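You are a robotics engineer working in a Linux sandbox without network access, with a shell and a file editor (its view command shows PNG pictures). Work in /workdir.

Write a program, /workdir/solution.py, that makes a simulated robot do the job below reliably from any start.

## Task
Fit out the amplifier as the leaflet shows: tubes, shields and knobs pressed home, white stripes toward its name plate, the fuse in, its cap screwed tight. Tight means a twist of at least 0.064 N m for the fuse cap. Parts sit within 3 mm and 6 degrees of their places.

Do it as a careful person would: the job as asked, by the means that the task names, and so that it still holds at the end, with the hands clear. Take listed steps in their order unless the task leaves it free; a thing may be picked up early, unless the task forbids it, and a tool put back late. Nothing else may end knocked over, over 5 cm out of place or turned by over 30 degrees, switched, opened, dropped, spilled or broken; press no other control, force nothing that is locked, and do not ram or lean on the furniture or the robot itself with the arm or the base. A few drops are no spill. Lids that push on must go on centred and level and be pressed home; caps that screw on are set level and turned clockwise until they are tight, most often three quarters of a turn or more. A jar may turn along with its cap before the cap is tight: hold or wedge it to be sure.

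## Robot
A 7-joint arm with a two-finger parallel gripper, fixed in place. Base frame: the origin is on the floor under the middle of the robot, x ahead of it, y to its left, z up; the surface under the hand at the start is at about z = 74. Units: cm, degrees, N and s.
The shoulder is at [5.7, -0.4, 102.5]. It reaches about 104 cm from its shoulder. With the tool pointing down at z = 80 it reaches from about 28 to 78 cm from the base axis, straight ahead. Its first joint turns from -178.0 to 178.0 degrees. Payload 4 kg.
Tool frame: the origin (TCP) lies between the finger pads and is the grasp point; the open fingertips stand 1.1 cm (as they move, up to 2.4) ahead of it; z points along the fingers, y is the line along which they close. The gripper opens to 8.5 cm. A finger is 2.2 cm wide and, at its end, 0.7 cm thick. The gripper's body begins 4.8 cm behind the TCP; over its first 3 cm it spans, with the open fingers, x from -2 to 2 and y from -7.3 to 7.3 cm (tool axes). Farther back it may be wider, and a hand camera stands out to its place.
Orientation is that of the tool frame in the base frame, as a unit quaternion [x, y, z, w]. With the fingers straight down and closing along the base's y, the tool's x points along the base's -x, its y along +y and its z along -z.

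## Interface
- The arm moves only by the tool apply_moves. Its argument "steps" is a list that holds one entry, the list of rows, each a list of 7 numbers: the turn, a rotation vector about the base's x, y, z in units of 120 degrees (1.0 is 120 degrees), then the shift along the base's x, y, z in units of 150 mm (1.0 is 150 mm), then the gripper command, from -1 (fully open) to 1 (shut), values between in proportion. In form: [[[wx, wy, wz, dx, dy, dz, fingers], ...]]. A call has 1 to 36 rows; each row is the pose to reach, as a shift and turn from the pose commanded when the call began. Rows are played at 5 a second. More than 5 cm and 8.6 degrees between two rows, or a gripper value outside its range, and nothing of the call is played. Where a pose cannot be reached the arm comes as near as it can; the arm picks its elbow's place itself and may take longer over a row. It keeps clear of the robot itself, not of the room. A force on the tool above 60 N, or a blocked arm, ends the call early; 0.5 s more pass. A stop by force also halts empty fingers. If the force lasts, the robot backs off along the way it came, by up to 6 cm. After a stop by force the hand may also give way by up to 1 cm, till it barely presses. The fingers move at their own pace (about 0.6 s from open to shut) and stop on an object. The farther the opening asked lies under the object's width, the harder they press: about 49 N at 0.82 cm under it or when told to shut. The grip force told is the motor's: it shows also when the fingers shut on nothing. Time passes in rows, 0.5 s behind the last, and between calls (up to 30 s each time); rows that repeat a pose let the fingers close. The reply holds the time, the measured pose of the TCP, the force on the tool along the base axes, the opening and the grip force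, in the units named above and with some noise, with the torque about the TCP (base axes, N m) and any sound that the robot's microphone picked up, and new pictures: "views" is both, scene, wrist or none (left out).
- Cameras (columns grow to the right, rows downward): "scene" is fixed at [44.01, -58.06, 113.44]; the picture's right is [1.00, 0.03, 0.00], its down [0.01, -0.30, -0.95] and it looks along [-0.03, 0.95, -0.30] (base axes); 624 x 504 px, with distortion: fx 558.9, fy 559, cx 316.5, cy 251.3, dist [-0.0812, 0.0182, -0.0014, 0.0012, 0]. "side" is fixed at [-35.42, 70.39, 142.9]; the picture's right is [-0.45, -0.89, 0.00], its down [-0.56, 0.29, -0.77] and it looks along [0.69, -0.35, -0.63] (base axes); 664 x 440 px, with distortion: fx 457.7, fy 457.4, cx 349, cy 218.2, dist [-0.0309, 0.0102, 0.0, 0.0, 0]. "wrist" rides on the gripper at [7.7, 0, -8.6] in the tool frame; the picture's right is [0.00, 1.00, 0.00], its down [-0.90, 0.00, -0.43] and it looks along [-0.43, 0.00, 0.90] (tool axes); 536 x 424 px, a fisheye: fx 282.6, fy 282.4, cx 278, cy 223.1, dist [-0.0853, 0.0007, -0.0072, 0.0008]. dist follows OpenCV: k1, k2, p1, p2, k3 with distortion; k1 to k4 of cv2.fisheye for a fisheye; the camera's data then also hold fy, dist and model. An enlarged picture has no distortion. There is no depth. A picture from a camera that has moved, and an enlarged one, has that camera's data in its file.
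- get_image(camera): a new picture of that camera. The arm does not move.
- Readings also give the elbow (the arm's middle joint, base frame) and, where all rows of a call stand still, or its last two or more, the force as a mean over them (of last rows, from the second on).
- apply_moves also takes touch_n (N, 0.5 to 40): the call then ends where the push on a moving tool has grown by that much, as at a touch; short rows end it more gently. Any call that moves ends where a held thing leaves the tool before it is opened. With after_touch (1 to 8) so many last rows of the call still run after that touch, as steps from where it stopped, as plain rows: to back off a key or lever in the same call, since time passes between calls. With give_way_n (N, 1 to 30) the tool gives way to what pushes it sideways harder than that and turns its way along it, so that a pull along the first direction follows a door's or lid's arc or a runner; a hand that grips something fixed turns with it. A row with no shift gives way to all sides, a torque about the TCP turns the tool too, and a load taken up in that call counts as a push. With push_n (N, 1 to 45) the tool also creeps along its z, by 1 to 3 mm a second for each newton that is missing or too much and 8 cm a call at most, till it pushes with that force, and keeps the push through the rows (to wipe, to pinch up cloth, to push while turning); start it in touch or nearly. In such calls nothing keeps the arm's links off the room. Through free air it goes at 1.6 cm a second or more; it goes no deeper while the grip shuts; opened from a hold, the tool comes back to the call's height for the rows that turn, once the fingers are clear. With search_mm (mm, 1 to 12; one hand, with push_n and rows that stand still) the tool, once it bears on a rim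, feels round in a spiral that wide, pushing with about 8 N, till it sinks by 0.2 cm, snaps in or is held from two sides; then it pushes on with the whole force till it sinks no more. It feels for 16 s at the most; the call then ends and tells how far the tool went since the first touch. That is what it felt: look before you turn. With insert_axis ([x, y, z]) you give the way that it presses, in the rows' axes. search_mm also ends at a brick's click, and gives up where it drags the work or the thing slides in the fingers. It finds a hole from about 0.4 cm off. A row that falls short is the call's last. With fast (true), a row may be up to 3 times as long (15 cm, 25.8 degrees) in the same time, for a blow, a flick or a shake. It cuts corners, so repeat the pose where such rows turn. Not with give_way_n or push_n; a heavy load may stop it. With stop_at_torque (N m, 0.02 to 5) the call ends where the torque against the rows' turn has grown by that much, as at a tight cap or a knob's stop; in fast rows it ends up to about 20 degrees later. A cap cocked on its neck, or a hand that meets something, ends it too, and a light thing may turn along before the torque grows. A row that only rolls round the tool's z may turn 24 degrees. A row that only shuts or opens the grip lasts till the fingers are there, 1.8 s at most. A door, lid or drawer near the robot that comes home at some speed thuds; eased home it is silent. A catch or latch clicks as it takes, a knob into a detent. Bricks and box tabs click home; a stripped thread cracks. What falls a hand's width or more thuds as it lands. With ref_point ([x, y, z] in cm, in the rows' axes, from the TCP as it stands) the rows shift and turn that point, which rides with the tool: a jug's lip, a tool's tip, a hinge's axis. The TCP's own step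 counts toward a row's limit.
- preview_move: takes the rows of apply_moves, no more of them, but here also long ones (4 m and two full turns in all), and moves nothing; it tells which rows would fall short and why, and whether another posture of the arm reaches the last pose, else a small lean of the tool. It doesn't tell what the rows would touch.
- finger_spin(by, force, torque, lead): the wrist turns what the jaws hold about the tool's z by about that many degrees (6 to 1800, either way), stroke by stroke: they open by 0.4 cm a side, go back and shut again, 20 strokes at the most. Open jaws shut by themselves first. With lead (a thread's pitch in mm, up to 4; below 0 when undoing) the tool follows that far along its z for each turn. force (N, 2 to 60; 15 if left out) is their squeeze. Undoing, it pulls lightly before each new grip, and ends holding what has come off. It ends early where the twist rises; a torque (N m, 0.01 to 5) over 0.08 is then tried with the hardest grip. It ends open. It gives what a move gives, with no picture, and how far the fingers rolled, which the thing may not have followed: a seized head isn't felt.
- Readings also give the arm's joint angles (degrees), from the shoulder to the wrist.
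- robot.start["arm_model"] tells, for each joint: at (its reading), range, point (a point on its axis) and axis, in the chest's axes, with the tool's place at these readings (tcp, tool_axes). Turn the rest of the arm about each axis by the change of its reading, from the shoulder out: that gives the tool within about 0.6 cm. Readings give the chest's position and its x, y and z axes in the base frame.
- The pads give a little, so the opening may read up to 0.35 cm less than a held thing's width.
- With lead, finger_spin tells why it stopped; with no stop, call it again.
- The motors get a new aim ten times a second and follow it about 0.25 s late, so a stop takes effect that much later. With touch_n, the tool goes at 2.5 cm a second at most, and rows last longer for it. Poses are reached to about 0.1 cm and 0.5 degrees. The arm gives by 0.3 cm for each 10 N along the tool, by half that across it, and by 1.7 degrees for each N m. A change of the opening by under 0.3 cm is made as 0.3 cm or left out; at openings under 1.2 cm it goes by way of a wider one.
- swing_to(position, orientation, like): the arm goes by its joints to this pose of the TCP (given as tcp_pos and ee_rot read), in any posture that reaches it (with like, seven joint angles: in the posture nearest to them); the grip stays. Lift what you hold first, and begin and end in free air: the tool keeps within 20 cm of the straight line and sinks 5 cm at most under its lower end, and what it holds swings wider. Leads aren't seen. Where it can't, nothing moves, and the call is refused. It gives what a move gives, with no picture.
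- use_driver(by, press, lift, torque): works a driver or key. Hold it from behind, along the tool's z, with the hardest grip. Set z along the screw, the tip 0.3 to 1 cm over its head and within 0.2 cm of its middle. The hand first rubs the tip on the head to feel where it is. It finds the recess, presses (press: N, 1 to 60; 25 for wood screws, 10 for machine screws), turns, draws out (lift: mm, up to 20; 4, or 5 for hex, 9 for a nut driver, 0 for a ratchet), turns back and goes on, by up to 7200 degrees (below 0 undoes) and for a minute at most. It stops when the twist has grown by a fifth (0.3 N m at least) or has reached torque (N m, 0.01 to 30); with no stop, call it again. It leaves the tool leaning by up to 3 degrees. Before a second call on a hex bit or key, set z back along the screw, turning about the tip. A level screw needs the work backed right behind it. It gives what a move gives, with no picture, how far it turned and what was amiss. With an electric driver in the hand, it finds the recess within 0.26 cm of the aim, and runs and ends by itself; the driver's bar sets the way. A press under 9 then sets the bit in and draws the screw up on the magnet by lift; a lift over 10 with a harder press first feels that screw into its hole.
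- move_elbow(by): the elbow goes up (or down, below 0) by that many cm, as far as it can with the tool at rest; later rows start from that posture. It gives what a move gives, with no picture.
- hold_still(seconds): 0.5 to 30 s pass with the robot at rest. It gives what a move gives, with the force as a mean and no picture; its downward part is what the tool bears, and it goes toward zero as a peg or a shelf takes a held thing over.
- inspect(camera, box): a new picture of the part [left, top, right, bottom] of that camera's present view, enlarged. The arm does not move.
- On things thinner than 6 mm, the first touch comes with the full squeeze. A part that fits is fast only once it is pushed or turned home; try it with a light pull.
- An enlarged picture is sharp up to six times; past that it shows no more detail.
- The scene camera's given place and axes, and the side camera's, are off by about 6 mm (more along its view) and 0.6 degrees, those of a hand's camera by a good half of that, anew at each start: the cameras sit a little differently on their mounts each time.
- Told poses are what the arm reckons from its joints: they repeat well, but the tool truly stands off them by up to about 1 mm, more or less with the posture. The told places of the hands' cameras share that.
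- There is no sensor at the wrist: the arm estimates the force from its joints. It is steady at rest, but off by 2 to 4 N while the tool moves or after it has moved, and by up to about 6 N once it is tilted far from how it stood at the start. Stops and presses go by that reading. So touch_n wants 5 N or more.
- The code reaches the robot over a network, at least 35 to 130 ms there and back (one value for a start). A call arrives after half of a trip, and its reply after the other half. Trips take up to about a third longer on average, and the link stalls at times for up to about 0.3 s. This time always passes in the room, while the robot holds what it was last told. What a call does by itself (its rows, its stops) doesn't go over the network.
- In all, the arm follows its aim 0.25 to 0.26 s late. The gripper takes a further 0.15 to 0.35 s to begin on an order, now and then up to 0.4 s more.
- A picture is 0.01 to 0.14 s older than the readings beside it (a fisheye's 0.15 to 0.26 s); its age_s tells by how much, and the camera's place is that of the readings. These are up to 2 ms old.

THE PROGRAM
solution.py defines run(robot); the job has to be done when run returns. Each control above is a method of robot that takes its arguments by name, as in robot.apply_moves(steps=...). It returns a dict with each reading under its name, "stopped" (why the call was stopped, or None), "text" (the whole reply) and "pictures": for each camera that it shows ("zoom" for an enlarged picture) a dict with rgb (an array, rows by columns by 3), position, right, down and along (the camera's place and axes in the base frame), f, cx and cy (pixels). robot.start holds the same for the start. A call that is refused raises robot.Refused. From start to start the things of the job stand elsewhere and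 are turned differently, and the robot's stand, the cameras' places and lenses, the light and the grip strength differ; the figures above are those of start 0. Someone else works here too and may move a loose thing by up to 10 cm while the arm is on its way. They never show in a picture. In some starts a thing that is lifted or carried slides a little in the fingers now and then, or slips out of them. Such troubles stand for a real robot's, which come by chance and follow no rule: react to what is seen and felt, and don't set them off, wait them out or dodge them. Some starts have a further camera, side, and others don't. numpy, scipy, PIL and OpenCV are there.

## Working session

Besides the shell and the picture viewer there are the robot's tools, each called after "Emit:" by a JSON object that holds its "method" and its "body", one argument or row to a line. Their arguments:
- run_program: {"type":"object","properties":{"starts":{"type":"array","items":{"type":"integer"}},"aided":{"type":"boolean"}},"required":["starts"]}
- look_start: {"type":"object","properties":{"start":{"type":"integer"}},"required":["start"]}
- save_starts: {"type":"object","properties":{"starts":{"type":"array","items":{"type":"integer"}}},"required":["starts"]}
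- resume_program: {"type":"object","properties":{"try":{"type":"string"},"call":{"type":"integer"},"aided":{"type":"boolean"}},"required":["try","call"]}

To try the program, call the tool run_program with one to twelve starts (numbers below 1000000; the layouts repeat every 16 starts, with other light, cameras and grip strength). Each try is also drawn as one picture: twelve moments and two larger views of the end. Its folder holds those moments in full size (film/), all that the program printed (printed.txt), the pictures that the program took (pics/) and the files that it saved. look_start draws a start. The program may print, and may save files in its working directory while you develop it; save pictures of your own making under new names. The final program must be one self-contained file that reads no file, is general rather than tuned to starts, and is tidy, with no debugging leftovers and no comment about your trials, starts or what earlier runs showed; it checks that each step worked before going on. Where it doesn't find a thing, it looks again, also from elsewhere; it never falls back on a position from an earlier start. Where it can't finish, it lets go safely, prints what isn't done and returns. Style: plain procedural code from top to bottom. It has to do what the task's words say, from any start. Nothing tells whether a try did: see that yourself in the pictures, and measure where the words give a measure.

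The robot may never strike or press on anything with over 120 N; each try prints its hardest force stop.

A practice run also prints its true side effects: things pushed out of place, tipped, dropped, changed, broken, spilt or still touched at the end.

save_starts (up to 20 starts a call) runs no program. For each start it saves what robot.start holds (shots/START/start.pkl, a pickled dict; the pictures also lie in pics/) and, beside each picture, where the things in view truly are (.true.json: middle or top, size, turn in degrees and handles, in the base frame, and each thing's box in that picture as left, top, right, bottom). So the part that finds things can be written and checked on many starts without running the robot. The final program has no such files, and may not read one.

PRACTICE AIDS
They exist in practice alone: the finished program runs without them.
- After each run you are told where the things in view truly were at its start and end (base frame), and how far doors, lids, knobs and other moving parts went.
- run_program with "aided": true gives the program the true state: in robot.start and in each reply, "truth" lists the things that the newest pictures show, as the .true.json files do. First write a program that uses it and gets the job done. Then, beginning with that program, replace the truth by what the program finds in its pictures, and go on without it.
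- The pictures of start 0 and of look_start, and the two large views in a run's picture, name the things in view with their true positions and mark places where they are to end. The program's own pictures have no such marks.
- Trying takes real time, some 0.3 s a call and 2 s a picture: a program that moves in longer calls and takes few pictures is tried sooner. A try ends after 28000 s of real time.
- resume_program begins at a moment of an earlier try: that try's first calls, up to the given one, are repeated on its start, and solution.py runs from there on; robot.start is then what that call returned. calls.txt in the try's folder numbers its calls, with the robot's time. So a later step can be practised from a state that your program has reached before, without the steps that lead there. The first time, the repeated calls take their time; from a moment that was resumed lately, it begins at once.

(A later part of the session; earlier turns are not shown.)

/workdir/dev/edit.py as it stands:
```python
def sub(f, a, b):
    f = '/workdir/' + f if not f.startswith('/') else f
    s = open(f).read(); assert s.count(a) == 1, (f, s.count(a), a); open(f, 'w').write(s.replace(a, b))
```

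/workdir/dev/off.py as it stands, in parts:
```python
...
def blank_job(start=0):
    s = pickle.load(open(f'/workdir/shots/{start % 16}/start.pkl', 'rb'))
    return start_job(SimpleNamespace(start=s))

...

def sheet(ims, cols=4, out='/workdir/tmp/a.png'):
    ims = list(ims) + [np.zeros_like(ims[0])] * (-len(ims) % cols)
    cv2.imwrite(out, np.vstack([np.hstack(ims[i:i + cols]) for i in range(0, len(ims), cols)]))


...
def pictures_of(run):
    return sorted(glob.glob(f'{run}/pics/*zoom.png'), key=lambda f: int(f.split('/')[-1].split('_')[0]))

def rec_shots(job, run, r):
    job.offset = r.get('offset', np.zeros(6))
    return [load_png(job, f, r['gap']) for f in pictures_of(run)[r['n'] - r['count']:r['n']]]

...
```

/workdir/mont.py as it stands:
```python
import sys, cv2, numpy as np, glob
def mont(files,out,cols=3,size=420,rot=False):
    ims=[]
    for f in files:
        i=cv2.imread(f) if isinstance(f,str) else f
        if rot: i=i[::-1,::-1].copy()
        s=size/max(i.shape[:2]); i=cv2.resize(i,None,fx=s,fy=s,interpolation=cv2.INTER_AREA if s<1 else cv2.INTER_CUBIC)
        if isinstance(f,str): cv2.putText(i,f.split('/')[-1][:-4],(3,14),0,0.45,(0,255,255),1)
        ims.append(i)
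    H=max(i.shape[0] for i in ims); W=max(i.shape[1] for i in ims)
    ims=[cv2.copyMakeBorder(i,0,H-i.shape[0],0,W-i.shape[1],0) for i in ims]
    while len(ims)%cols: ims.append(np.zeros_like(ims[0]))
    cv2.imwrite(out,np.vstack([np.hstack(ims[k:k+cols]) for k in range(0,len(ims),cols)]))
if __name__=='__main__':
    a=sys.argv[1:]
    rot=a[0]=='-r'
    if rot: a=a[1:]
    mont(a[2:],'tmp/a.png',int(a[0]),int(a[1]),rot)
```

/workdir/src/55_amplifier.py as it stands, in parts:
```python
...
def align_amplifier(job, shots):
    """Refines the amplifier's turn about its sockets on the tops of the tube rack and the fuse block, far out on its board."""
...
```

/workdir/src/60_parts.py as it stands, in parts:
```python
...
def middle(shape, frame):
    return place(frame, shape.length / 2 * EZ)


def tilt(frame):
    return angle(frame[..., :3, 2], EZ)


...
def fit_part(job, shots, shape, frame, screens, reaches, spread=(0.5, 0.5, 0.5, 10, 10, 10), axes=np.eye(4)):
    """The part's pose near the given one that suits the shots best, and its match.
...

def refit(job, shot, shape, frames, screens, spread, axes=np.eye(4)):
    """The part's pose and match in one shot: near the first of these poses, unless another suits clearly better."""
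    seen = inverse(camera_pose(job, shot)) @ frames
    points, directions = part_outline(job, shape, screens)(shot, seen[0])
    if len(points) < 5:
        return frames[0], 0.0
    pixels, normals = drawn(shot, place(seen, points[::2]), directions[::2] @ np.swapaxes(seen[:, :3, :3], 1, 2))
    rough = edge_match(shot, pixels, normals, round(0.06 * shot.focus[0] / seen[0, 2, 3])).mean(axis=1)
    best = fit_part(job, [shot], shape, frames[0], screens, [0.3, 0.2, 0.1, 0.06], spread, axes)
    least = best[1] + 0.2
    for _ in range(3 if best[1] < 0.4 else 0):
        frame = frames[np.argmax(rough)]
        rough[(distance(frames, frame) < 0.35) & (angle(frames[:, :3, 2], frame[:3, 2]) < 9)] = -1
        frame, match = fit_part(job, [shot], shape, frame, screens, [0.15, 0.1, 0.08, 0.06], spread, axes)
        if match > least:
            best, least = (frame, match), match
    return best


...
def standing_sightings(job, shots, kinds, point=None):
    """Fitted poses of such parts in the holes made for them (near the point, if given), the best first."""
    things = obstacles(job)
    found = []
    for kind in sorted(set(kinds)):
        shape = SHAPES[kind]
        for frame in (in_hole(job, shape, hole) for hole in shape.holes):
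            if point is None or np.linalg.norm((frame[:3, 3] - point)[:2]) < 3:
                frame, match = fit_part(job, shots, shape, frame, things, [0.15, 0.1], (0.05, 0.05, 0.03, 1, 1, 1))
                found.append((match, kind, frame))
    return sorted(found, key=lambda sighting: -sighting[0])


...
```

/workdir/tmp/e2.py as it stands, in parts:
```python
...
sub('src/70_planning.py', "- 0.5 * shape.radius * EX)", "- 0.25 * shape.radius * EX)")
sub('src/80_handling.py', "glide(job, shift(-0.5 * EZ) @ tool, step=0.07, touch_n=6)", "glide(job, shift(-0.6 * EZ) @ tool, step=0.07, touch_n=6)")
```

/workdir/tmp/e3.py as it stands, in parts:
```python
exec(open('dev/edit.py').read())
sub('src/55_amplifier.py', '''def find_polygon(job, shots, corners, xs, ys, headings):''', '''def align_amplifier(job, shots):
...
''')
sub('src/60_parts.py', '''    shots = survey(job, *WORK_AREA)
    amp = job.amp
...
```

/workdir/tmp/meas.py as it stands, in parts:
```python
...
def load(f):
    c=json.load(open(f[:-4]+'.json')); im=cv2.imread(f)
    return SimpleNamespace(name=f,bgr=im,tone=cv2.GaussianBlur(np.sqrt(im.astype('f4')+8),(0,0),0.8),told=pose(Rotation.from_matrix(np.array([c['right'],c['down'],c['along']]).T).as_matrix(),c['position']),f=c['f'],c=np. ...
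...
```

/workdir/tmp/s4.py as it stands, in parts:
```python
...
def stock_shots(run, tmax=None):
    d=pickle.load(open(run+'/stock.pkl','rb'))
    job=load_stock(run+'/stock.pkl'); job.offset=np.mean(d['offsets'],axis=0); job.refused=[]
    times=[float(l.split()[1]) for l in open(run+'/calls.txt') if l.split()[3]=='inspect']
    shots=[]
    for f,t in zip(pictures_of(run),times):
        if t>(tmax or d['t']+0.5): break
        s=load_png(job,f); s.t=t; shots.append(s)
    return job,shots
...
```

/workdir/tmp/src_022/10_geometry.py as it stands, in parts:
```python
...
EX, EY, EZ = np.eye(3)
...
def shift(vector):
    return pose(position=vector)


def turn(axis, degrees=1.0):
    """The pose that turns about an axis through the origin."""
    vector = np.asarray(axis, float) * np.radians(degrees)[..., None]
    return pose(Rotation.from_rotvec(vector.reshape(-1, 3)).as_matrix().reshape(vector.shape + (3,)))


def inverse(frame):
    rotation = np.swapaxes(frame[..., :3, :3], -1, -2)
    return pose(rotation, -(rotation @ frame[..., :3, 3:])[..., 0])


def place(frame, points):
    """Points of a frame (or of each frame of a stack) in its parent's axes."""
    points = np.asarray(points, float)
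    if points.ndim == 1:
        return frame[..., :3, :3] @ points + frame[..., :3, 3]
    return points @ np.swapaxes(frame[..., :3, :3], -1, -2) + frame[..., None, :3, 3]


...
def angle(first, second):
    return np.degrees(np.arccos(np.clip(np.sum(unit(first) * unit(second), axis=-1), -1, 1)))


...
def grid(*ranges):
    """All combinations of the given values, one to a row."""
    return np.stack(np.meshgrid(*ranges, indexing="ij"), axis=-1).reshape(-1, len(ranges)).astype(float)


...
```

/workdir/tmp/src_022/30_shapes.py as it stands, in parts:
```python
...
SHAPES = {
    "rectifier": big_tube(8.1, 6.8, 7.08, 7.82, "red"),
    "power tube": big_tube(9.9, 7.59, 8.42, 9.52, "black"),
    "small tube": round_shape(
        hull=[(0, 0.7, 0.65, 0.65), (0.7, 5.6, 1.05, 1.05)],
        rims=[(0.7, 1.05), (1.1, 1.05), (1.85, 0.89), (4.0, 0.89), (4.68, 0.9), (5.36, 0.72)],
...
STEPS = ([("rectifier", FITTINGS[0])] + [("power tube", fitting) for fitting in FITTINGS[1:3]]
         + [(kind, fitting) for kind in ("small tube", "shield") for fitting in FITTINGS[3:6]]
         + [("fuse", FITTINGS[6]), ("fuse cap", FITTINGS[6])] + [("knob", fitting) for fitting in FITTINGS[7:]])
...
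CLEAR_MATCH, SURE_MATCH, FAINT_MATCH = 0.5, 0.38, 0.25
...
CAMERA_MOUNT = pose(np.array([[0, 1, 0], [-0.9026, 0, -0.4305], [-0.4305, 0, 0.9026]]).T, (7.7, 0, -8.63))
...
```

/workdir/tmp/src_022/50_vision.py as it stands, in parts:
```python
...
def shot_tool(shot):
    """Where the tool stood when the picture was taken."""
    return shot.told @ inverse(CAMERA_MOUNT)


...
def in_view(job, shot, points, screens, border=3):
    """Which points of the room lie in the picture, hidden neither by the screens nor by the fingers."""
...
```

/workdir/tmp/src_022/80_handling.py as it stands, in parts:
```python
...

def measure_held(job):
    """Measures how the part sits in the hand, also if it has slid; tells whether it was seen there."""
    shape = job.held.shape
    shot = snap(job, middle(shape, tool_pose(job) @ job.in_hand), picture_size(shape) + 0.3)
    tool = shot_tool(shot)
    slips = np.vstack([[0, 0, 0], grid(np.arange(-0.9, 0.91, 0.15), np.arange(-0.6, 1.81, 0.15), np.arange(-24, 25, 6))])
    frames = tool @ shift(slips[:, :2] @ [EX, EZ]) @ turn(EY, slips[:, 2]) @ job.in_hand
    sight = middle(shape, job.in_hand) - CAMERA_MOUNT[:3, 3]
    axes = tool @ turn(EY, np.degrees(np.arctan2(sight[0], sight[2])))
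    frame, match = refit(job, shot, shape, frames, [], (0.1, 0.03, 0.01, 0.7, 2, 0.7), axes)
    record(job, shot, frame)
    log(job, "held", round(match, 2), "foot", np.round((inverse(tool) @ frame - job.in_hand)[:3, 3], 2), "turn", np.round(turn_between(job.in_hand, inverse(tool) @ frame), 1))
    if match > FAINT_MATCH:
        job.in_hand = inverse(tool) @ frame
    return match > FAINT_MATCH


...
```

```bash
cd /workdir && cat > tmp/e4.py <<'EOF'
exec(open('dev/edit.py').read())
sub('src/60_parts.py', '''    """Fitted poses of such parts in the holes made for them (near the point, if given), the best first."""
''', '''    """Fitted poses of such parts in the holes made for them (near the point, if given), the best first.

    Only slanting views count: from straight above, an empty hole looks too much like a part's top.
    """
''')
sub('src/60_parts.py', '''            if point is None or np.linalg.norm((frame[:3, 3] - point)[:2]) < 3:
                frame, match = fit_part(job, shots, shape, frame, things, [0.15, 0.1], (0.05, 0.05, 0.03, 1, 1, 1))
                found.append((match, kind, frame))
''', '''            if point is not None and np.linalg.norm((frame[:3, 3] - point)[:2]) > 3:
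                continue
            slanting = [shot for shot in shots if angle((shot.told - frame)[:3, 3], EZ) > 12
                        and in_view(job, shot, place(frame, np.outer([shape.sink + 0.3, shape.length], EZ)), things).all()]
            fits = [fit_part(job, [shot], shape, frame, things, [0.25, 0.15, 0.1], (0.1, 0.1, 0.03, 0.7, 0.7, 1))
                    for shot in slanting]
            if fits:
                found.append((np.mean([match for _, match in fits]), kind, frame))
''')
EOF
python3 tmp/e4.py && cat > tmp/s6.py <<'EOF'
__name__='x'
exec(open('/workdir/tmp/s4.py').read())
runs=[r for r in sorted(glob.glob('/workdir/runs/02[12]_*')) if os.path.exists(r+'/stock.pkl')]
for run in runs:
    job,shots=stock_shots(run,100)
    sv=shots[6:16]; align_amplifier(job,sv); job.parts=[]
    out={}
    for m,k,f in standing_sightings(job,sv,[k for k,_ in STEPS]):
        out.setdefault(k,[]).append((round((inverse(job.amp)@f)[1,3]),round(float(m),2)))
    print(run[-11:],{k[:5]:[f'{y}:{m}' for y,m in sorted(v)] for k,v in sorted(out.items())})
EOF
python3 tmp/s6.py | tr -d "'"
```

```text
021_start17 {fuse: [-8:0.4], power: [-8:0.64, 0:-0.03, 8:0.47], recti: [-8:0.46, 0:0.01, 8:0.33], small: [0:0.58, 8:0.53]}
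021_start19 {fuse: [-7:0.38], power: [-8:0.13, 0:-0.14, 8:0.55], recti: [-8:0.06, 0:-0.12, 8:0.44], small: [0:0.56, 7:0.57]}
021_start21 {fuse: [-8:0.45], power: [-8:0.16, 0:-0.21, 8:0.59], recti: [-8:0.24, 0:-0.21, 8:0.52], small: [-8:0.47, 0:0.54, 8:0.48]}
021_start23 {fuse: [-8:0.43], power: [-8:0.17, 0:-0.19, 7:0.65], recti: [-8:0.25, 0:-0.17, 7:0.45], small: [-8:0.64, 0:0.57, 7:0.61]}
021_start24 {fuse: [-8:0.37], power: [-7:0.18, 0:-0.1, 7:0.55], recti: [-7:0.08, 0:-0.09, 7:0.48], small: [0:0.6, 7:0.61]}
021_start25 {fuse: [-7:0.4], power: [-8:0.16, 0:-0.11, 7:0.56], recti: [-8:0.22, 0:-0.1, 7:0.35], small: [0:0.53, 8:0.65]}
021_start27 {fuse: [-7:0.36], power: [-8:0.16, 0:-0.06, 8:0.66], recti: [-8:0.2, 0:-0.06, 8:0.43], small: [-8:0.48, 0:0.53, 8:0.58]}
021_start30 {fuse: [-7:0.41], power: [-7:0.17, 0:-0.23, 7:0.53], recti: [-7:0.26, 0:-0.18, 7:0.36], small: [0:0.62, 8:0.63]}
022_start26 {fuse: [-8:0.42], power: [-8:0.16, 0:-0.07, 8:0.64], recti: [-8:0.2, 0:-0.04, 8:0.36], small: [0:0.57, 8:0.53]}
022_start28 {fuse: [-8:0.4], power: [-8:0.16, 0:-0.24, 8:0.59], recti: [-8:0.09, 0:-0.2, 8:0.34], small: [0:0.54, 7:0.55]}
022_start29 {fuse: [-7:0.36], power: [-7:0.07, 0:-0.22, 8:0.59], recti: [-7:0.08, 0:-0.21, 8:0.34], small: [0:0.55, 8:0.54]}
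022_start31 {fuse: [-7:0.39], power: [-8:0.13, 0:-0.13, 7:0.45], recti: [-8:0.04, 0:-0.14, 7:0.25], small: [0:0.49, 7:0.52]}
022_start34 {fuse: [-7:0.4], power: [-7:0.16, 0:-0.12, 7:0.58], recti: [-7:0.07, 0:-0.1, 7:0.47], small: [0:0.53, 7:0.56]}
022_start35 {fuse: [-7:0.45], power: [-8:0.17, 0:-0.08, 7:0.55], recti: [-8:0.07, 0:-0.07, 7:0.35], small: [0:0.59, 8:0.6]}
022_start39 {fuse: [-8:0.41], power: [-8:0.19, 0:-0.08, 7:0.66], recti: [-8:0.26, 0:-0.07, 7:0.44], small: [0:0.59, 8:0.56]}
022_start42 {fuse: [-8:0.36], power: [-8:0.15, 0:-0.24, 8:0.41], recti: [-8:0.08, 0:-0.22, 8:0.31], small: [0:0.53, 7:0.5]}
022_start44 {fuse: [-8:0.41], power: [-8:0.16, 0:-0.18, 8:0.64], recti: [-8:0.24, 0:-0.18, 8:0.36], small: [0:0.56, 8:0.59]}
022_start45 {fuse: [-8:0.43], power: [-8:0.15, 0:-0.11, 8:0.63], recti: [-8:0.05, 0:-0.1, 8:0.4], small: [0:0.51, 8:0.54]}
022_start47 {fuse: [-8:0.43], power: [-8:0.17, 0:-0.11, 8:0.6], recti: [-8:0.09, 0:-0.08, 8:0.42], small: [0:0.54, 8:0.54]}
```

```bash
cd /workdir && cat > dev/pics.py <<'EOF'
"""python3 dev/pics.py RUN t0 t1 [cols size]: enlarged pictures of a run between two times -> tmp/a.png"""
import sys, glob, cv2, numpy as np
run='/workdir/runs/'+sys.argv[1]; t0,t1=map(float,sys.argv[2:4]); cols,size=map(int,sys.argv[4:6]) if len(sys.argv)>4 else (4,380)
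times=[float(l.split()[1]) for l in open(run+'/calls.txt') if l.split()[3]=='inspect']
fs=sorted(glob.glob(f'{run}/pics/*zoom.png'), key=lambda f: int(f.split('/')[-1].split('_')[0]))
ims=[]
for f,t in zip(fs,times):
    if t0<=t<=t1:
        im=cv2.resize(cv2.imread(f),(size,size)); cv2.putText(im,str(t),(3,18),0,0.6,(0,255,0),2); ims.append(im)
ims+=[np.zeros_like(ims[0])]*(-len(ims)%cols)
cv2.imwrite('/workdir/tmp/a.png',np.vstack([np.hstack(ims[i:i+cols]) for i in range(0,len(ims),cols)]))
EOF
python3 dev/pics.py 022_start45 655 752 4 380; awk '$2>683 && $2<713' runs/022_start45/calls.txt | tr '\n' ';'
```

```text
383 683.4 s hold_still;384 683.4 s inspect;385 684.9 s apply_moves;386 687.4 s apply_moves;387 689.7 s apply_moves;388 691.0 s apply_moves;389 698.4 s apply_moves;390 699.7 s apply_moves;391 700.9 s apply_moves;392 702.5 s apply_moves;393 703.6 s apply_moves;394 706.9 s swing_to;395 708.0 s hold_still;396 708.1 s inspect;397 711.6 s swing_to;398 712.8 s hold_still;399 712.8 s inspect;
```

View /workdir/tmp/a.png

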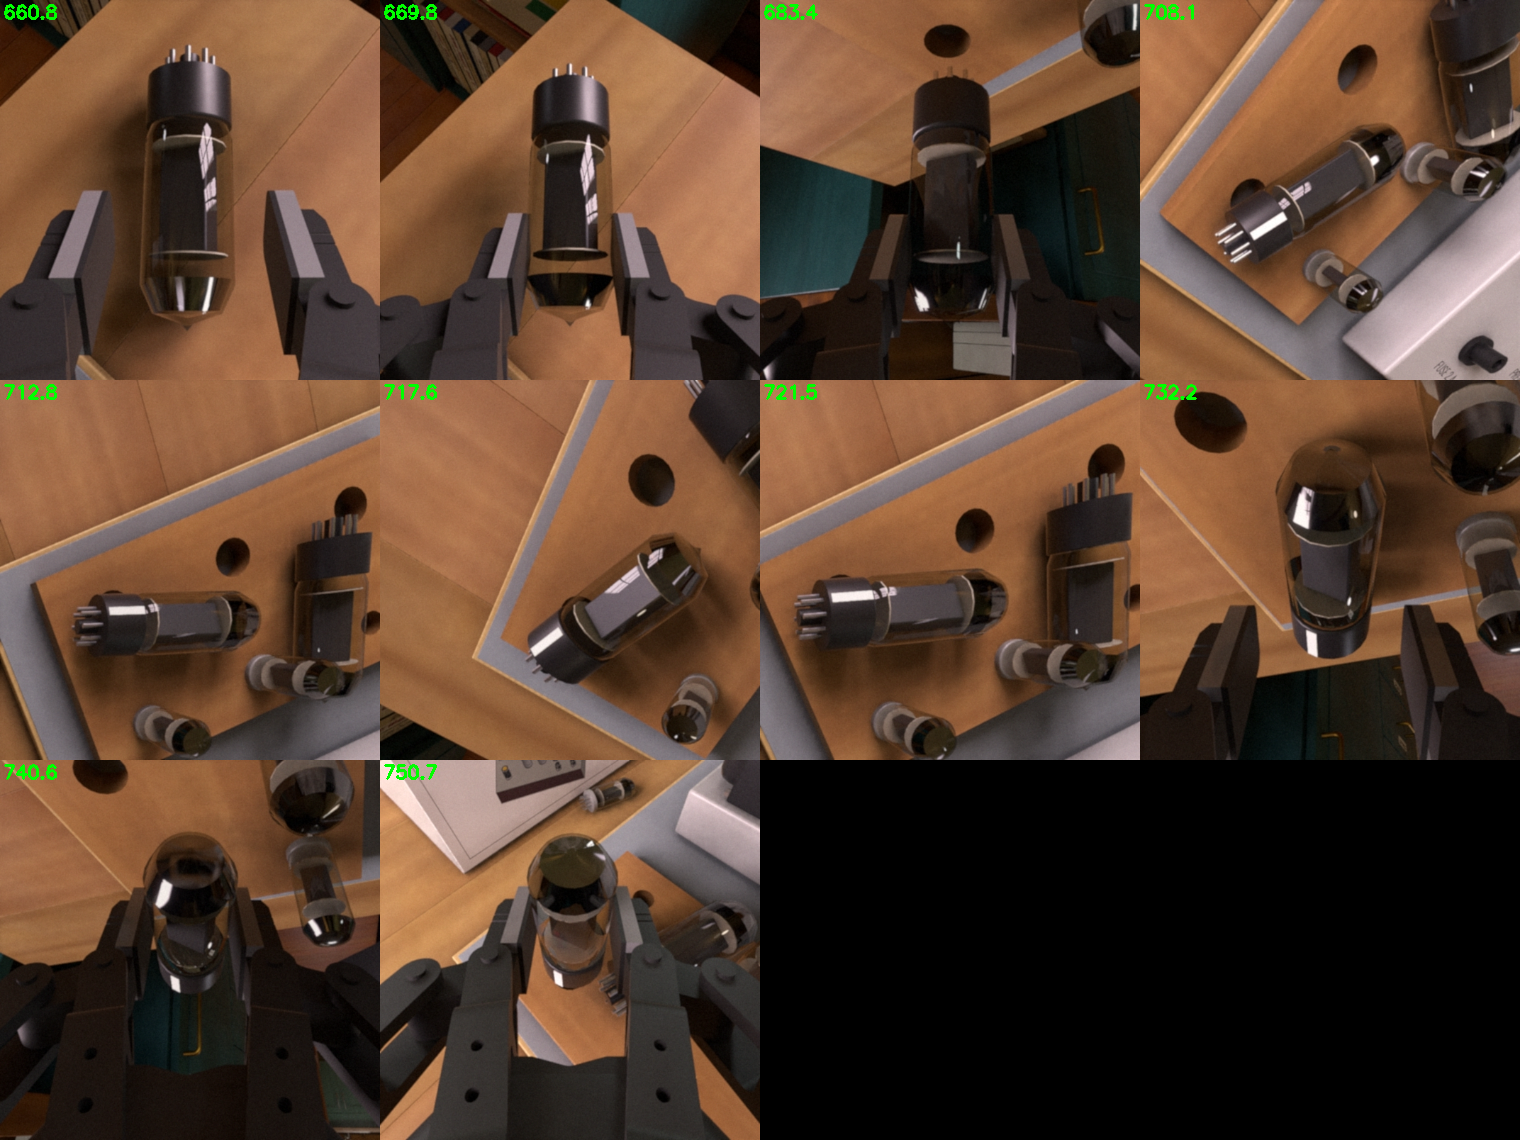

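```bash
cd /workdir && f(){ echo "## $1"; awk -v a=$2 -v b=$3 '$1>a && $1<b' runs/022_start$1/log.txt | sed -E 's/ T \[[^]]*\]//; s/stop: stopped in row [0-9]+: the force.*/touch/' | cut -c1-170; }; f 28 325 400; f 29 395 560; f 31 780 860
```

```text
## 28
 330.3 last look 0.72 [ 0.07 -0.04  0.  ] [ 0.1  0.1 -0. ]
 330.3       truth: off [-0.   -0.07 -0.06] tilt 0 0 yaw -89 -90.0
 337.2 shut 3.12 36.5 [0.3, -0.3, 0.8] [ 0.05 -0.02  0.04]
 339.9       truth: off [ 0.   -0.08 -0.06] tilt 0 0 yaw -89 -90.0
 339.9 held 0.65 foot [-0.01 -0.03  0.  ] turn [ 0.5 -0.1  0. ]
 347.1       truth: off [-0.08 -0.04  0.36] tilt 2 0 yaw -90 -90.0
 347.1 held 0.37 foot [ 0.15  0.01 -0.  ] turn [-0.1  1.8  0. ]
 352.2 touch [-0.06, 5.52, 80.95] F [0.8, -0.3, 0.9] gap 3.12 touch
 354.4 nudged {} [-0.06, 5.54, 80.92] F [0.5, -0.3, 7.1] gap 3.12 stop: None []
 373.1 nudged {'search_mm': 5} [0.1, 5.47, 80.93] F [1.7, 0.5, 9.8] gap 3.12 stop: None ['the tool went since the first touch: [-0.11, -0.14, -0.02]']
 375.7       truth: off [-0.05 -0.03  0.37] tilt 1 1 yaw -90 -90.0
 375.7 held 0.39 foot [-0.01  0.03  0.05] turn [-0.2 -1.   0. ]
 378.0       truth: off [-0.06  0.09  0.24] tilt 2 2 yaw -90 -90.0
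 378.0 held 0.52 foot [0.22 0.01 0.05] turn [-0.   1.6  0. ]
 383.2 touch [-0.0, 5.56, 80.85] F [1.2, 0.6, 1.3] gap 3.12 touch
 385.1 push 14 [-0.05, 5.59, 80.82] F [-1.0, 1.1, 13.8] gap 3.12 stop: None []
 386.9 push 22 [-0.05, 5.6, 80.81] F [-2.6, 0.6, 21.1] gap 3.12 stop: None []
 388.7 push 30 [-0.08, 5.57, 80.71] F [-4.9, -0.2, 30.2] gap 3.12 stop: None ['heard: snap']
 390.3 unloaded [-0.08, 5.56, 80.71] F [3.2, 1.8, 0.7] gap 3.12 stop: None []
 398.5 stripe [0.77 0.   2.06]
 398.5 check 0.5 [ 0.04 -0.01  0.  ] 0.1 foot [0.04, 5.5, 80.4] tilt 0.0 az 0 spin 0.1
 398.5 ===== power tube (5.2, 5.5, 81.4)
## 29
 400.0 last look 0.72 [0.01 0.   0.  ] [ 0.   0.1 -0. ]
 400.0       truth: off [-0.02  0.06 -0.05] tilt 0 0 yaw -44 -45.0
 406.9 shut 3.13 44.0 [-1.6, -1.1, -0.6] [ 0.07  0.02 -0.02]
 409.4       truth: off [ 0.04  0.09 -0.05] tilt 1 1 yaw -44 -45.0
 409.4 held 0.63 foot [ 0.01 -0.04  0.  ] turn [ 0.6  0.1 -0. ]
 414.8       truth: off [0.  0.1 0.3] tilt 1 0 yaw -45 -45.0
 414.8 held 0.37 foot [0.16 0.01 0.04] turn [-0.1  1.2  0. ]
 418.1 touch [0.02, 5.61, 81.72] F [-0.4, 0.1, -1.3] gap 3.13 touch
 420.2 nudged {} [0.02, 5.64, 81.72] F [-1.7, -0.3, 6.8] gap 3.13 stop: None []
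 425.8 text ["joints allow a turn about the tool's z of: [300.0, -120.0]", 'the tool went since the first touch: [-0.17, 0.06, -0.83]', 'chest position: [0.02, 0.02, 102.
 425.8 nudged {'search_mm': 5} [-0.16, 5.49, 80.9] F [-0.8, -0.4, -0.5] gap 3.13 stop: stopped in row 8: it sank and bears again, or is held from two sides; the commanded
 428.3       truth: off [-0.04  0.12  0.28] tilt 1 1 yaw -45 -45.0
 428.3 held 0.28 foot [ 0.11 -0.02  0.03] turn [ 0.2  0.8 -0. ]
 430.2 push 14 [-0.27, 5.46, 80.74] F [-2.6, -3.9, 13.3] gap 3.13 stop: None ['heard: snap']
 431.7 unloaded [-0.27, 5.46, 80.74] F [0.0, -1.5, 1.4] gap 3.13 stop: None []
 439.2 stripe [0.63 0.   1.59]
 439.2 check 0.48 [-0.01 -0.01  0.  ] 0.1 foot [0.0, 5.49, 80.41] tilt 0.0 az 0 spin 0.3
 439.2 ===== power tube (5.2, 5.5, 81.4)
 449.5 located power tube 0.67 0.1
 449.5 stripe [ 0.04  0.02 11.64]
 449.5 foot [-24.52, -13.36, 76.78] tilt 89.7 az -179 spin -89.2
 449.5       truth: off [ 0.06  0.05 -0.01] tilt 90 90 yaw -134 -134.0
 449.5 move: pitch 90 cost 8.1 open 1.1 to [-46.9 -15.1  75.6] tilt 90
 466.2 last look 0.49 [-0.04 -0.01  0.  ] [ 0.   0.  -0.1]
 466.2       truth: off [ 0.02  0.05 -0.01] tilt 90 90 yaw -134 -134.0
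 473.4 shut 3.13 43.8 [-1.6, 0.6, 0.5] [0.01 0.03 0.04]
 475.9       truth: off [ 0.01 -0.01  0.09] tilt 90 90 yaw -134 -134.0
 475.9 held 0.27 foot [-0.01  0.01  0.01] turn [-0.   0.2 -0.1]
 477.4 text ['chest position: [0.02, 0.02, 102.49]', 'chest axes: [[1.0, 0.0, 0.0], [0.0, 1.0, 0.0], [0.0, 0.0, 1.0]]', 'stopped in row 2: the held thing left the tool; t
 477.4 TROUBLE the power tube slipped out of the fingers
 490.3 found power tube 0.65 foot [-27.36, -12.55, 76.79] tilt 89.6 az -178 spin -176.8
 499.9 located power tube 0.67 0.06
 499.9 stripe [ 0.07  0.   10.43]
 499.9 foot [-27.33, -12.53, 76.74] tilt 89.4 az -178 spin -87.6
 499.9       truth: off [ 0.07  0.03 -0.03] tilt 89 90 yaw -133 -133.0
 499.9 move: pitch 55 cost 10.3 open 1.1 to [-31.5  -7.5  75.6] tilt 0
 511.6 last look 0.45 [-0.02 -0.02  0.01] [-0.1 -0.1 -0.2]
 511.6       truth: off [ 0.06  0.01 -0.02] tilt 90 90 yaw -133 -133.0
 517.5 shut 3.2 43.2 [-2.3, -0.1, 1.0] [0.   0.01 0.01]
 520.0       truth: off [0.07 0.02 0.02] tilt 90 90 yaw -133 -133.0
 520.0 held 0.51 foot [-0.01 -0.05 -0.02] turn [ 0.3 -0.2  0.4]
 521.6 text ['chest position: [0.02, 0.03, 102.49]', 'chest axes: [[1.0, 0.0, 0.0], [0.0, 1.0, -0.0001], [0.0, 0.0001, 1.0]]', 'stopped in row 4: the held thing left the 
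 521.6 TROUBLE the power tube slipped out of the fingers
 535.5 found power tube 0.66 foot [-29.26, -12.89, 76.81] tilt 90.0 az -175 spin -174.6
 544.8 located power tube 0.64 0.07
 544.8 stripe [ 0.07  0.   10.44]
 544.8 foot [-29.18, -12.89, 76.83] tilt 90.0 az -174 spin -84.4
 544.8       truth: off [ 0.03 -0.02  0.  ] tilt 90 90 yaw -129 -130.0
 544.8 move: pitch 55 cost 8.4 open 1.1 to [-31.5  -7.5  75.6] tilt 0
 556.2 last look 0.42 [-0.03  0.05  0.01] [-0.1 -0.1 -0. ]
 556.2       truth: off [-0.01  0.03  0.01] tilt 90 90 yaw -129 -130.0
## 31
 783.1 check 0.48 [0.06 0.03 0.03] 0.2 foot [5.56, -1.77, 80.43] tilt 0.0 az 0 spin 0.0
 783.1 ===== shield (-5.5, -1.8, 81.1)
 790.6 located shield 0.63 0.05
 790.6 foot [19.41, -10.83, 76.67] tilt 90.8 az -127 spin 53.6
 790.6       truth: off [ 0.04 -0.08  0.03] tilt 91 91 yaw 8 101.0
 790.6 move: pitch 90 cost 5.8 open 1.1 to [30.7 -0.4 76.6] tilt 90
 804.3 last look 0.64 [-0.01  0.06  0.  ] [ 0.  -0.1 -0.1]
 804.3       truth: off [ 0.02 -0.02  0.03] tilt 91 91 yaw 8 101.0
 810.0 shut 2.77 40.4 [0.6, -1.8, 0.8] [0.02 0.01 0.04]
 812.1 TROUBLE the shield slipped out of the fingers
```

```bash
cd /workdir && cat > dev/slides.py <<'EOF'
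"""python3 dev/slides.py 019 : true motion of held parts relative to the tool between in-hand pictures"""
exec(open('/workdir/dev/off.py').read())
for run in sorted(sum((glob.glob(f'/workdir/runs/{a}_*/records.pkl') for a in sys.argv[1:]),[])):
    last=None
    for r in pickle.load(open(run,'rb')):
        if r['held'] and r['true']:
            c=place(inverse(r['tool']),r['true']['centre']); e=middle(SHAPES[r['kind']],inverse(r['tool'])@r['frame'])
            g=-r['tool'][2,:3]; ax=(inverse(r['tool'])@r['frame'])[:3,2]
            if last is not None:
                if np.linalg.norm((c-last[0])[[0,2]])>0.26 or np.linalg.norm(e-c)>0.28 or abs(tilt(r['frame'])-r['true']['tilt'])>3.5:
                    print(run[-23:-12],r['t'],r['kind'],'true',c-last[0],'est',e-last[1],'err',e-c,'g',last[2][[0,2]],g[[0,2]],'axis',ax[[0,2]],'tilt',round(tilt(r['frame'])),r['true']['tilt'])
            elif np.linalg.norm(e-c)>0.28: print(run[-23:-12],r['t'],r['kind'],'first err',e-c,'g',g[[0,2]],'axis',ax[[0,2]],'tilt',round(tilt(r['frame'])),r['true']['tilt'])
            last=(c,e,g)
        else: last=None
EOF
python3 dev/slides.py 019 021 022 | sed 's/  */ /g'
```

```text
019_start16 1338.9 knob true [ 0.03 -0.02 -0.04] est [ 0. -0. 0.3] err [-0.16 -0.01 0.4 ] g [-0.02 1. ] [0. 1.] axis [-0.01 -1. ] tilt 0 1
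019_start20 744.7 shield true [ 0.01 0.03 -0.17] est [-0.03 -0.02 -0.02] err [-0.13 -0.1 0.26] g [-0. 1.] [0.01 1. ] axis [-0.02 -1. ] tilt 1 1
019_start20 1167.9 fuse cap true [-0.19 -0.07 0.55] est [-0.16 0.02 0.75] err [-0.11 0.05 0.13] g [-0. 1.] [0. 1.] axis [-0.01 -1. ] tilt 0 1
021_start19 615.6 power tube true [0.04 0.11 0.27] est [0.13 0.02 0.07] err [ 0.1 -0.02 -0.24] g [-0. 1.] [-0.01 1. ] axis [ 0.02 -1. ] tilt 1 0
021_start19 1257.5 fuse cap true [-0.07 0.12 -0.26] est [-0.09 0.04 -0.09] err [-0.06 -0.02 0.22] g [-0.02 1. ] [-0.01 1. ] axis [1. 0.01] tilt 90 90
021_start24 488.2 power tube first err [ 0.2 -0.04 -0.22] g [0.7 0.71] axis [ 0.7 -0.71] tilt 89 90
021_start30 1448.5 knob true [-0.07 -0.03 -0.05] est [-0. -0.02 -0.04] err [-0.04 -0.02 0.07] g [-0.03 0.99] [-0.07 1. ] axis [ 0.07 -1. ] tilt 0 6
022_start28 347.1 power tube true [-0.07 0.1 0.41] est [-0.02 0.03 -0.01] err [-0.04 -0.07 -0.36] g [-0. 1.] [-0. 1.] axis [-0.03 -1. ] tilt 2 0
022_start28 375.7 power tube true [ 0.08 -0.02 0.05] est [0.07 0.01 0.04] err [-0.04 -0.04 -0.37] g [-0. 1.] [0.04 1. ] axis [-0.01 -1. ] tilt 1 1
022_start29 414.8 power tube true [ 0.03 -0.03 0.4 ] est [ 0.07 -0.05 0.05] err [ 0.07 0.08 -0.29] g [-0. 1.] [-0. 1.] axis [-0.02 -1. ] tilt 1 0
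022_start29 428.3 power tube true [0.01 0.04 0.01] est [0.05 0.02 0.03] err [ 0.11 0.06 -0.28] g [-0. 1.] [0.01 1. ] axis [-0.04 -1. ] tilt 1 1
022_start31 612.4 power tube true [-0.02 0.03 0.36] est [0.03 0.04 0.32] err [-0.09 0.05 -0.04] g [-0. 1.] [0. 1.] axis [ 0.01 -1. ] tilt 0 0
022_start39 1731.3 knob true [ 0.06 0. -0.25] est [-0.07 0.02 -0.04] err [-0.14 0. 0.28] g [-0. 1.] [0.01 1. ] axis [-0.03 -1. ] tilt 1 0
022_start39 1788.2 knob true [ 0.05 -0.12 -0.28] est [-0.1 -0.01 -0.08] err [-0.18 0.06 0.27] g [-0.28 0.96] [-0.26 0.97] axis [ 0.26 -0.97] tilt 0 1
022_start42 1148.2 shield true [ 0.05 0.04 -0.53] est [-0.15 -0.04 -0.43] err [-0.24 -0.03 0.15] g [-0. 1.] [0. 1.] axis [ 0. -1.] tilt 0 0
022_start45 740.5 power tube first err [ 0.19 -0.01 -0.37] g [0.43 0.9 ] axis [ 0.89 -0.45] tilt 89 90
022_start45 750.6 power tube true [-0.08 0. 0.1 ] est [ 0.03 -0. 0.01] err [ 0.3 -0.02 -0.46] g [0.43 0.9 ] [-0.89 0.45] axis [ 0.89 -0.45] tilt 0 1
```

```bash
cd /workdir && cat > tmp/h1.py <<'EOF'
exec(open('/workdir/dev/off.py').read())
import sys
def sequences():
    for run in sorted(sum((glob.glob(f'/workdir/runs/{a}_*/records.pkl') for a in ('021','022')),[])):
        seq=[]
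        for r in pickle.load(open(run,'rb'))+[dict(held=False)]:
            if r['held']:
                if seq and (r['kind']!=seq[-1]['kind']): yield run[:-12],seq; seq=[]
                seq.append(r)
            elif seq: yield run[:-12],seq; seq=[]
def shape_of(r): return SimpleNamespace(**{**vars(SHAPES[r['kind']]),'stripe_seen':r['seen']})
def v1(job,shot,shape,in_hand,first):
    tool = shot_tool(shot)
    slips = np.vstack([[0, 0, 0], grid(np.arange(-0.9, 0.91, 0.15), np.arange(-0.6, 1.81, 0.15), np.arange(-24, 25, 6))])
    frames = tool @ shift(slips[:, :2] @ [EX, EZ]) @ turn(EY, slips[:, 2]) @ in_hand
    sight = middle(shape, in_hand) - CAMERA_MOUNT[:3, 3]
    axes = tool @ turn(EY, np.degrees(np.arctan2(sight[0], sight[2])))
    frame, match = refit(job, shot, shape, frames, [], (0.1, 0.03, 0.01, 0.7, 2, 0.7), axes)
    return inverse(tool)@frame, match
def make(sp_first, sp_later, gain=0.05):
  def v(job,shot,shape,in_hand,first):
    tool = shot_tool(shot)
    spread = sp_first if first else sp_later
    fits=[fit_part(job,[shot],shape,tool@shift(z*EZ)@in_hand,[],[0.2,0.12,0.08,0.06],spread,tool) for z in (0,-0.45,0.45)]
    frame,match=max(zip(fits,(0,gain,gain)),key=lambda f:f[0][1]-f[1])[0]
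    return inverse(tool)@frame, match
  return v
V=dict(v1=v1,a=make((0.06,0.03,0.05,0.7,1,0.7),(0.02,0.03,0.2,0.5,0.5,0.5)),b=make((0.04,0.03,0.1,0.7,1,0.7),(0.04,0.03,0.1,0.7,1,0.7)),c=make((0.03,0.03,0.15,0.5,0.5,0.5),(0.01,0.02,0.15,0.3,0.3,0.3)))
if __name__=='__main__':
    job=blank_job(); rows=[]
    for n,(run,seq) in enumerate(sequences()):
        if n%2!=int(sys.argv[1]): continue
        job.amp,job.camera_error=seq[0]['amp'],seq[0]['camera_error']
        shots=[rec_shots(job,run,r)[0] for r in seq]
        for name,v in V.items():
            h=seq[0]['in_hand']
            for i,(r,s) in enumerate(zip(seq,shots)):
                sh=shape_of(r); g,m=v(job,s,sh,h,i==0)
                if m>FAINT_MATCH: h=g
                if r['true']:
                    c=place(inverse(r['tool']),r['true']['centre'])
                    rows.append(dict(run=run[-11:],t=r['t'],kind=r['kind'],v=name,i=i,err=middle(sh,h)-c,m=m,h=h,tilt=tilt(r['tool']@h),true_tilt=r['true']['tilt'],c=c))
    pickle.dump(rows,open(f'/workdir/tmp/h1_{sys.argv[1]}.pkl','wb'))
EOF
(OMP_NUM_THREADS=1 python3 tmp/h1.py 0 & OMP_NUM_THREADS=1 python3 tmp/h1.py 1; wait)
cat > tmp/h2.py <<'EOF'
import pickle, numpy as np
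np.set_printoptions(precision=3,suppress=True)
rows=sum((pickle.load(open(f'/workdir/tmp/h1_{i}.pkl','rb')) for i in (0,1)),[])
for v in dict.fromkeys(r['v'] for r in rows):
    for first in (True,False):
        R=[r for r in rows if r['v']==v and (r['i']==0)==first]; E=np.array([r['err'] for r in R]); T=np.array([r['tilt']-r['true_tilt'] for r in R])
        print(v,'first' if first else 'later',len(R),'mean',E.mean(0),'sd',E.std(0),'|x|>.2',(abs(E[:,0])>.2).sum(),'|z|>.25',(abs(E[:,2])>.25).sum(),'tilt sd',T.std().round(2),'match',np.mean([r['m'] for r in R]).round(3),'low',sum(r['m']<0.25 for r in R))
for v in list(dict.fromkeys(r['v'] for r in rows))[1:]:
    print(v,[(r['run'][-2:],r['t'],r['kind'][:5],np.round(r['err'],2).tolist(),round(float(r['m']),2)) for r in rows if r['v']==v and (abs(r['err'][0])>.22 or abs(r['err'][2])>.27)])
EOF
python3 tmp/h2.py
```

```text
v1 first 416 mean [ 0.008  0.005 -0.005] sd [0.068 0.057 0.069] |x|>.2 4 |z|>.25 1 tilt sd 0.55 match 0.578 low 0
v1 later 417 mean [-0.002  0.003 -0.013] sd [0.069 0.05  0.085] |x|>.2 3 |z|>.25 7 tilt sd 0.64 match 0.57 low 2
a first 416 mean [ 0.007  0.005 -0.011] sd [0.065 0.057 0.105] |x|>.2 3 |z|>.25 3 tilt sd 0.67 match 0.577 low 2
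a later 417 mean [-0.003  0.003 -0.014] sd [0.064 0.049 0.11 ] |x|>.2 1 |z|>.25 2 tilt sd 0.62 match 0.571 low 4
b first 416 mean [ 0.001  0.005 -0.001] sd [0.065 0.057 0.104] |x|>.2 2 |z|>.25 2 tilt sd 0.67 match 0.576 low 2
b later 417 mean [-0.008  0.003 -0.006] sd [0.065 0.05  0.111] |x|>.2 0 |z|>.25 2 tilt sd 0.6 match 0.572 low 6
c first 416 mean [-0.002  0.005  0.002] sd [0.066 0.057 0.104] |x|>.2 2 |z|>.25 2 tilt sd 0.69 match 0.57 low 1
c later 417 mean [-0.013  0.002 -0.003] sd [0.065 0.049 0.11 ] |x|>.2 0 |z|>.25 2 tilt sd 0.61 match 0.56 low 5
a [('24', 488.2, 'power', [0.19, -0.05, -0.29], 0.58), ('31', 1376.7, 'fuse ', [-0.05, -0.03, -0.35], 0.45), ('45', 1125.7, 'power', [-0.01, -0.04, -1.65], 0.01), ('45', 1135.0, 'power', [0.11, -0.01, -1.72], 0.03)]
b [('31', 1376.7, 'fuse ', [-0.04, -0.03, -0.49], 0.42), ('45', 1125.7, 'power', [-0.01, -0.04, -1.65], 0.02), ('45', 1135.0, 'power', [0.11, -0.01, -1.72], 0.06), ('47', 356.7, 'recti', [-0.22, -0.03, 0.13], 0.62)]
c [('31', 1376.7, 'fuse ', [-0.05, -0.03, -0.4], 0.41), ('45', 1125.7, 'power', [-0.01, -0.04, -1.65], 0.06), ('45', 1135.0, 'power', [0.11, -0.01, -1.72], 0.01)]
```

```bash
cd /workdir && f(){ echo "## $1"; awk -v a=$2 -v b=$3 '$1>a && $1<b' runs/022_start$1/log.txt | sed -E 's/ T \[[^]]*\]//; s/stop: stopped in row [0-9]+: the force.*/touch/' | cut -c1-170; }; f 45 1094 1152; f 31 1355 1400;  python3 dev/pics.py 022_start45 1095 1140 3 400
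```

```text
## 45
1104.3 located power tube 0.54 0.14
1104.3 stripe [0.95 0.   2.24]
1104.3 foot [-31.55, -7.38, 75.62] tilt 0.0 az 0 spin -34.7
1104.3       truth: off [-0.11 -0.01 -0.01] tilt 0 0 yaw -79 -78.0
1104.3 move: pitch 0 cost 1.8 open 1.1 to [ 5.2  5.5 80.4] tilt 0
1116.2 last look 0.63 [ 0.06  0.02 -0.  ] [-0.1 -0.1 -0. ]
1116.2       truth: off [-0.06  0.02 -0.02] tilt 0 0 yaw -79 -78.0
1123.2 shut 3.13 47.4 [1.5, -0.3, 4.5] [-0.01  0.03  0.07]
1125.7       truth: off [-0.06 -0.05  0.02] tilt 0 0 yaw -79 -79.0
1125.7 held 0.5 foot [-0.   -0.03  1.66] turn [ 0.1 -0.3  0. ]
1135.0       truth: off [-0.12  0.07  0.08] tilt 0 0 yaw -44 -44.0
1135.0 held 0.5 foot [-0.   -0.01 -0.  ] turn [-0. -0. -0.]
1140.7 touch [5.17, 5.49, 80.55] F [1.3, 0.5, 1.2] gap 3.13 touch
1142.4 push 14 [5.16, 5.51, 80.46] F [-2.2, -1.1, 13.8] gap 3.13 stop: None ['heard: snap']
1144.0 unloaded [5.15, 5.53, 80.46] F [-0.2, 2.3, 0.6] gap 3.13 stop: None []
1151.2 stripe [0.49 0.   1.38]
1151.2 check 0.35 [-0.03 -0.05  0.  ] 0.4 foot [5.15, 5.46, 80.42] tilt 0.0 az 0 spin 0.7
1151.2 ===== small tube (-5.5, -1.8, 81.1)
1151.2 move: pitch 0 cost 2.0 open 1.1 to [-5.5 -1.8 80.4] tilt 0
## 31
1359.5 shut 2.27 40.8 [-1.1, 2.3, 1.4] [0.02 0.   0.02]
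1361.6       truth: off [ 0.02 -0.02  0.02] tilt 90 90 yaw 178 0.0
1361.6 held 0.47 foot [0.02 0.   0.03] turn [0.  0.5 0. ]
1376.7       truth: off [ 0.08 -0.24 -0.02] tilt 1 4 yaw 56 -77.0
1376.7 held 0.48 foot [-0.08 -0.   -0.05] turn [0.  0.7 0. ]
1380.3 touch [39.51, -7.44, 74.09] F [0.7, 1.0, 2.9] gap 2.27 touch
1382.6 move: pitch 0 cost 2.6 open 1.1 to [-12.4  -5.   80.8] tilt 0
1399.1 last look 0.63 [-0.03  0.15  0.  ] [-0. -0.  0.]
1399.1       truth: off [ 0.05 -0.08  0.  ] tilt 0 0 yaw 56 -77.0
```

View /workdir/tmp/a.png

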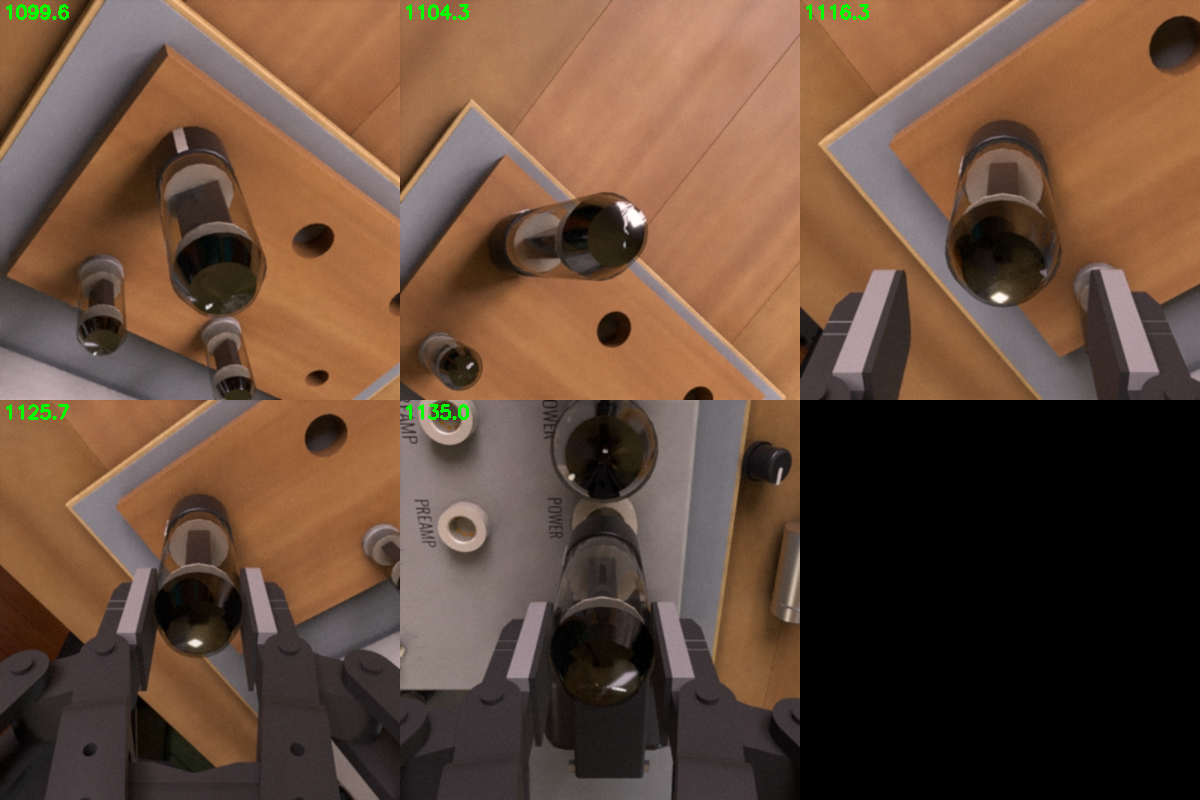

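```bash
cd /workdir && cat > tmp/e5.py <<'EOF'
exec(open('dev/edit.py').read())
sub('src/60_parts.py', '''def refit(job, shot, shape, frames, screens, spread, axes=np.eye(4)):
    """The part's pose and match in one shot: near the first of these poses, unless another suits clearly better."""''',
'''def refit(job, shot, shape, frames, screens, spread, axes=np.eye(4), margin=0.2):
    """The part's pose and match in one shot: near the first of these poses, unless another suits better by the margin."""''')
sub('src/60_parts.py', '''    least = best[1] + 0.2
    for _ in range(3 if best[1] < 0.4 else 0):''', '''    least = best[1] + margin
    for _ in range(3 if least < 0.6 else 0):''')
sub('src/80_handling.py', '''    slips = np.vstack([[0, 0, 0], grid(np.arange(-0.9, 0.91, 0.15), np.arange(-0.6, 1.81, 0.15), np.arange(-24, 25, 6))])
    frames = tool @ shift(slips[:, :2] @ [EX, EZ]) @ turn(EY, slips[:, 2]) @ job.in_hand
    sight = middle(shape, job.in_hand) - CAMERA_MOUNT[:3, 3]
    axes = tool @ turn(EY, np.degrees(np.arctan2(sight[0], sight[2])))
    frame, match = refit(job, shot, shape, frames, [], (0.1, 0.03, 0.01, 0.7, 2, 0.7), axes)
''', '''    frame, match = fit_held(job, shot, shape, job.in_hand)
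''')
sub('src/80_handling.py', '''def measure_held(job):''', '''def fit_held(job, shot, shape, in_hand):
    """The held part's pose and match in the shot. It slides most easily along the fingers; other slips are tried last."""
    tool, slides = shot_tool(shot), np.arange(-1.2, 2.41, 0.15)
    for slips, margin in ((grid([0], slides, [0]), 0.07), (grid(np.arange(-0.9, 0.91, 0.15), slides, np.arange(-24, 25, 6)), 0.2)):
        slips = np.vstack([[0, 0, 0], slips])
        frames = tool @ shift(slips[:, :2] @ [EX, EZ]) @ turn(EY, slips[:, 2]) @ in_hand
        frame, match = refit(job, shot, shape, frames, [], (0.04, 0.03, 0.1, 0.7, 1.2, 0.7), tool, margin)
        if match > 0.33:
            break
    return frame, match


def measure_held(job):''')
EOF
python3 tmp/e5.py; python3 - <<'EOF'
s=open('/workdir/tmp/h1.py').read()
i=s.index('V=dict('); j=s.index('\n',i)
s=s[:i]+"def new(job,shot,shape,in_hand,first):\n    f,m=fit_held(job,shot,shape,in_hand); return inverse(shot_tool(shot))@f,m\nV=dict(v1=v1,new=new)"+s[j:]
open('/workdir/tmp/h1.py','w').write(s)
EOF
(OMP_NUM_THREADS=1 python3 tmp/h1.py 0 & OMP_NUM_THREADS=1 python3 tmp/h1.py 1; wait); python3 tmp/h2.py
```

```text
v1 first 416 mean [ 0.008  0.005 -0.005] sd [0.068 0.057 0.069] |x|>.2 4 |z|>.25 1 tilt sd 0.55 match 0.578 low 0
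v1 later 417 mean [-0.002  0.003 -0.013] sd [0.069 0.05  0.085] |x|>.2 3 |z|>.25 7 tilt sd 0.64 match 0.57 low 2
new first 416 mean [0.001 0.005 0.004] sd [0.066 0.057 0.067] |x|>.2 3 |z|>.25 2 tilt sd 0.66 match 0.579 low 0
new later 417 mean [-0.007  0.003 -0.002] sd [0.066 0.05  0.073] |x|>.2 1 |z|>.25 1 tilt sd 0.6 match 0.575 low 4
new [('45', 740.5, 'power', [0.24, -0.03, -0.4], 0.44), ('45', 750.6, 'power', [0.32, -0.03, -0.49], 0.54), ('47', 356.7, 'recti', [-0.22, -0.03, 0.13], 0.62)]
```

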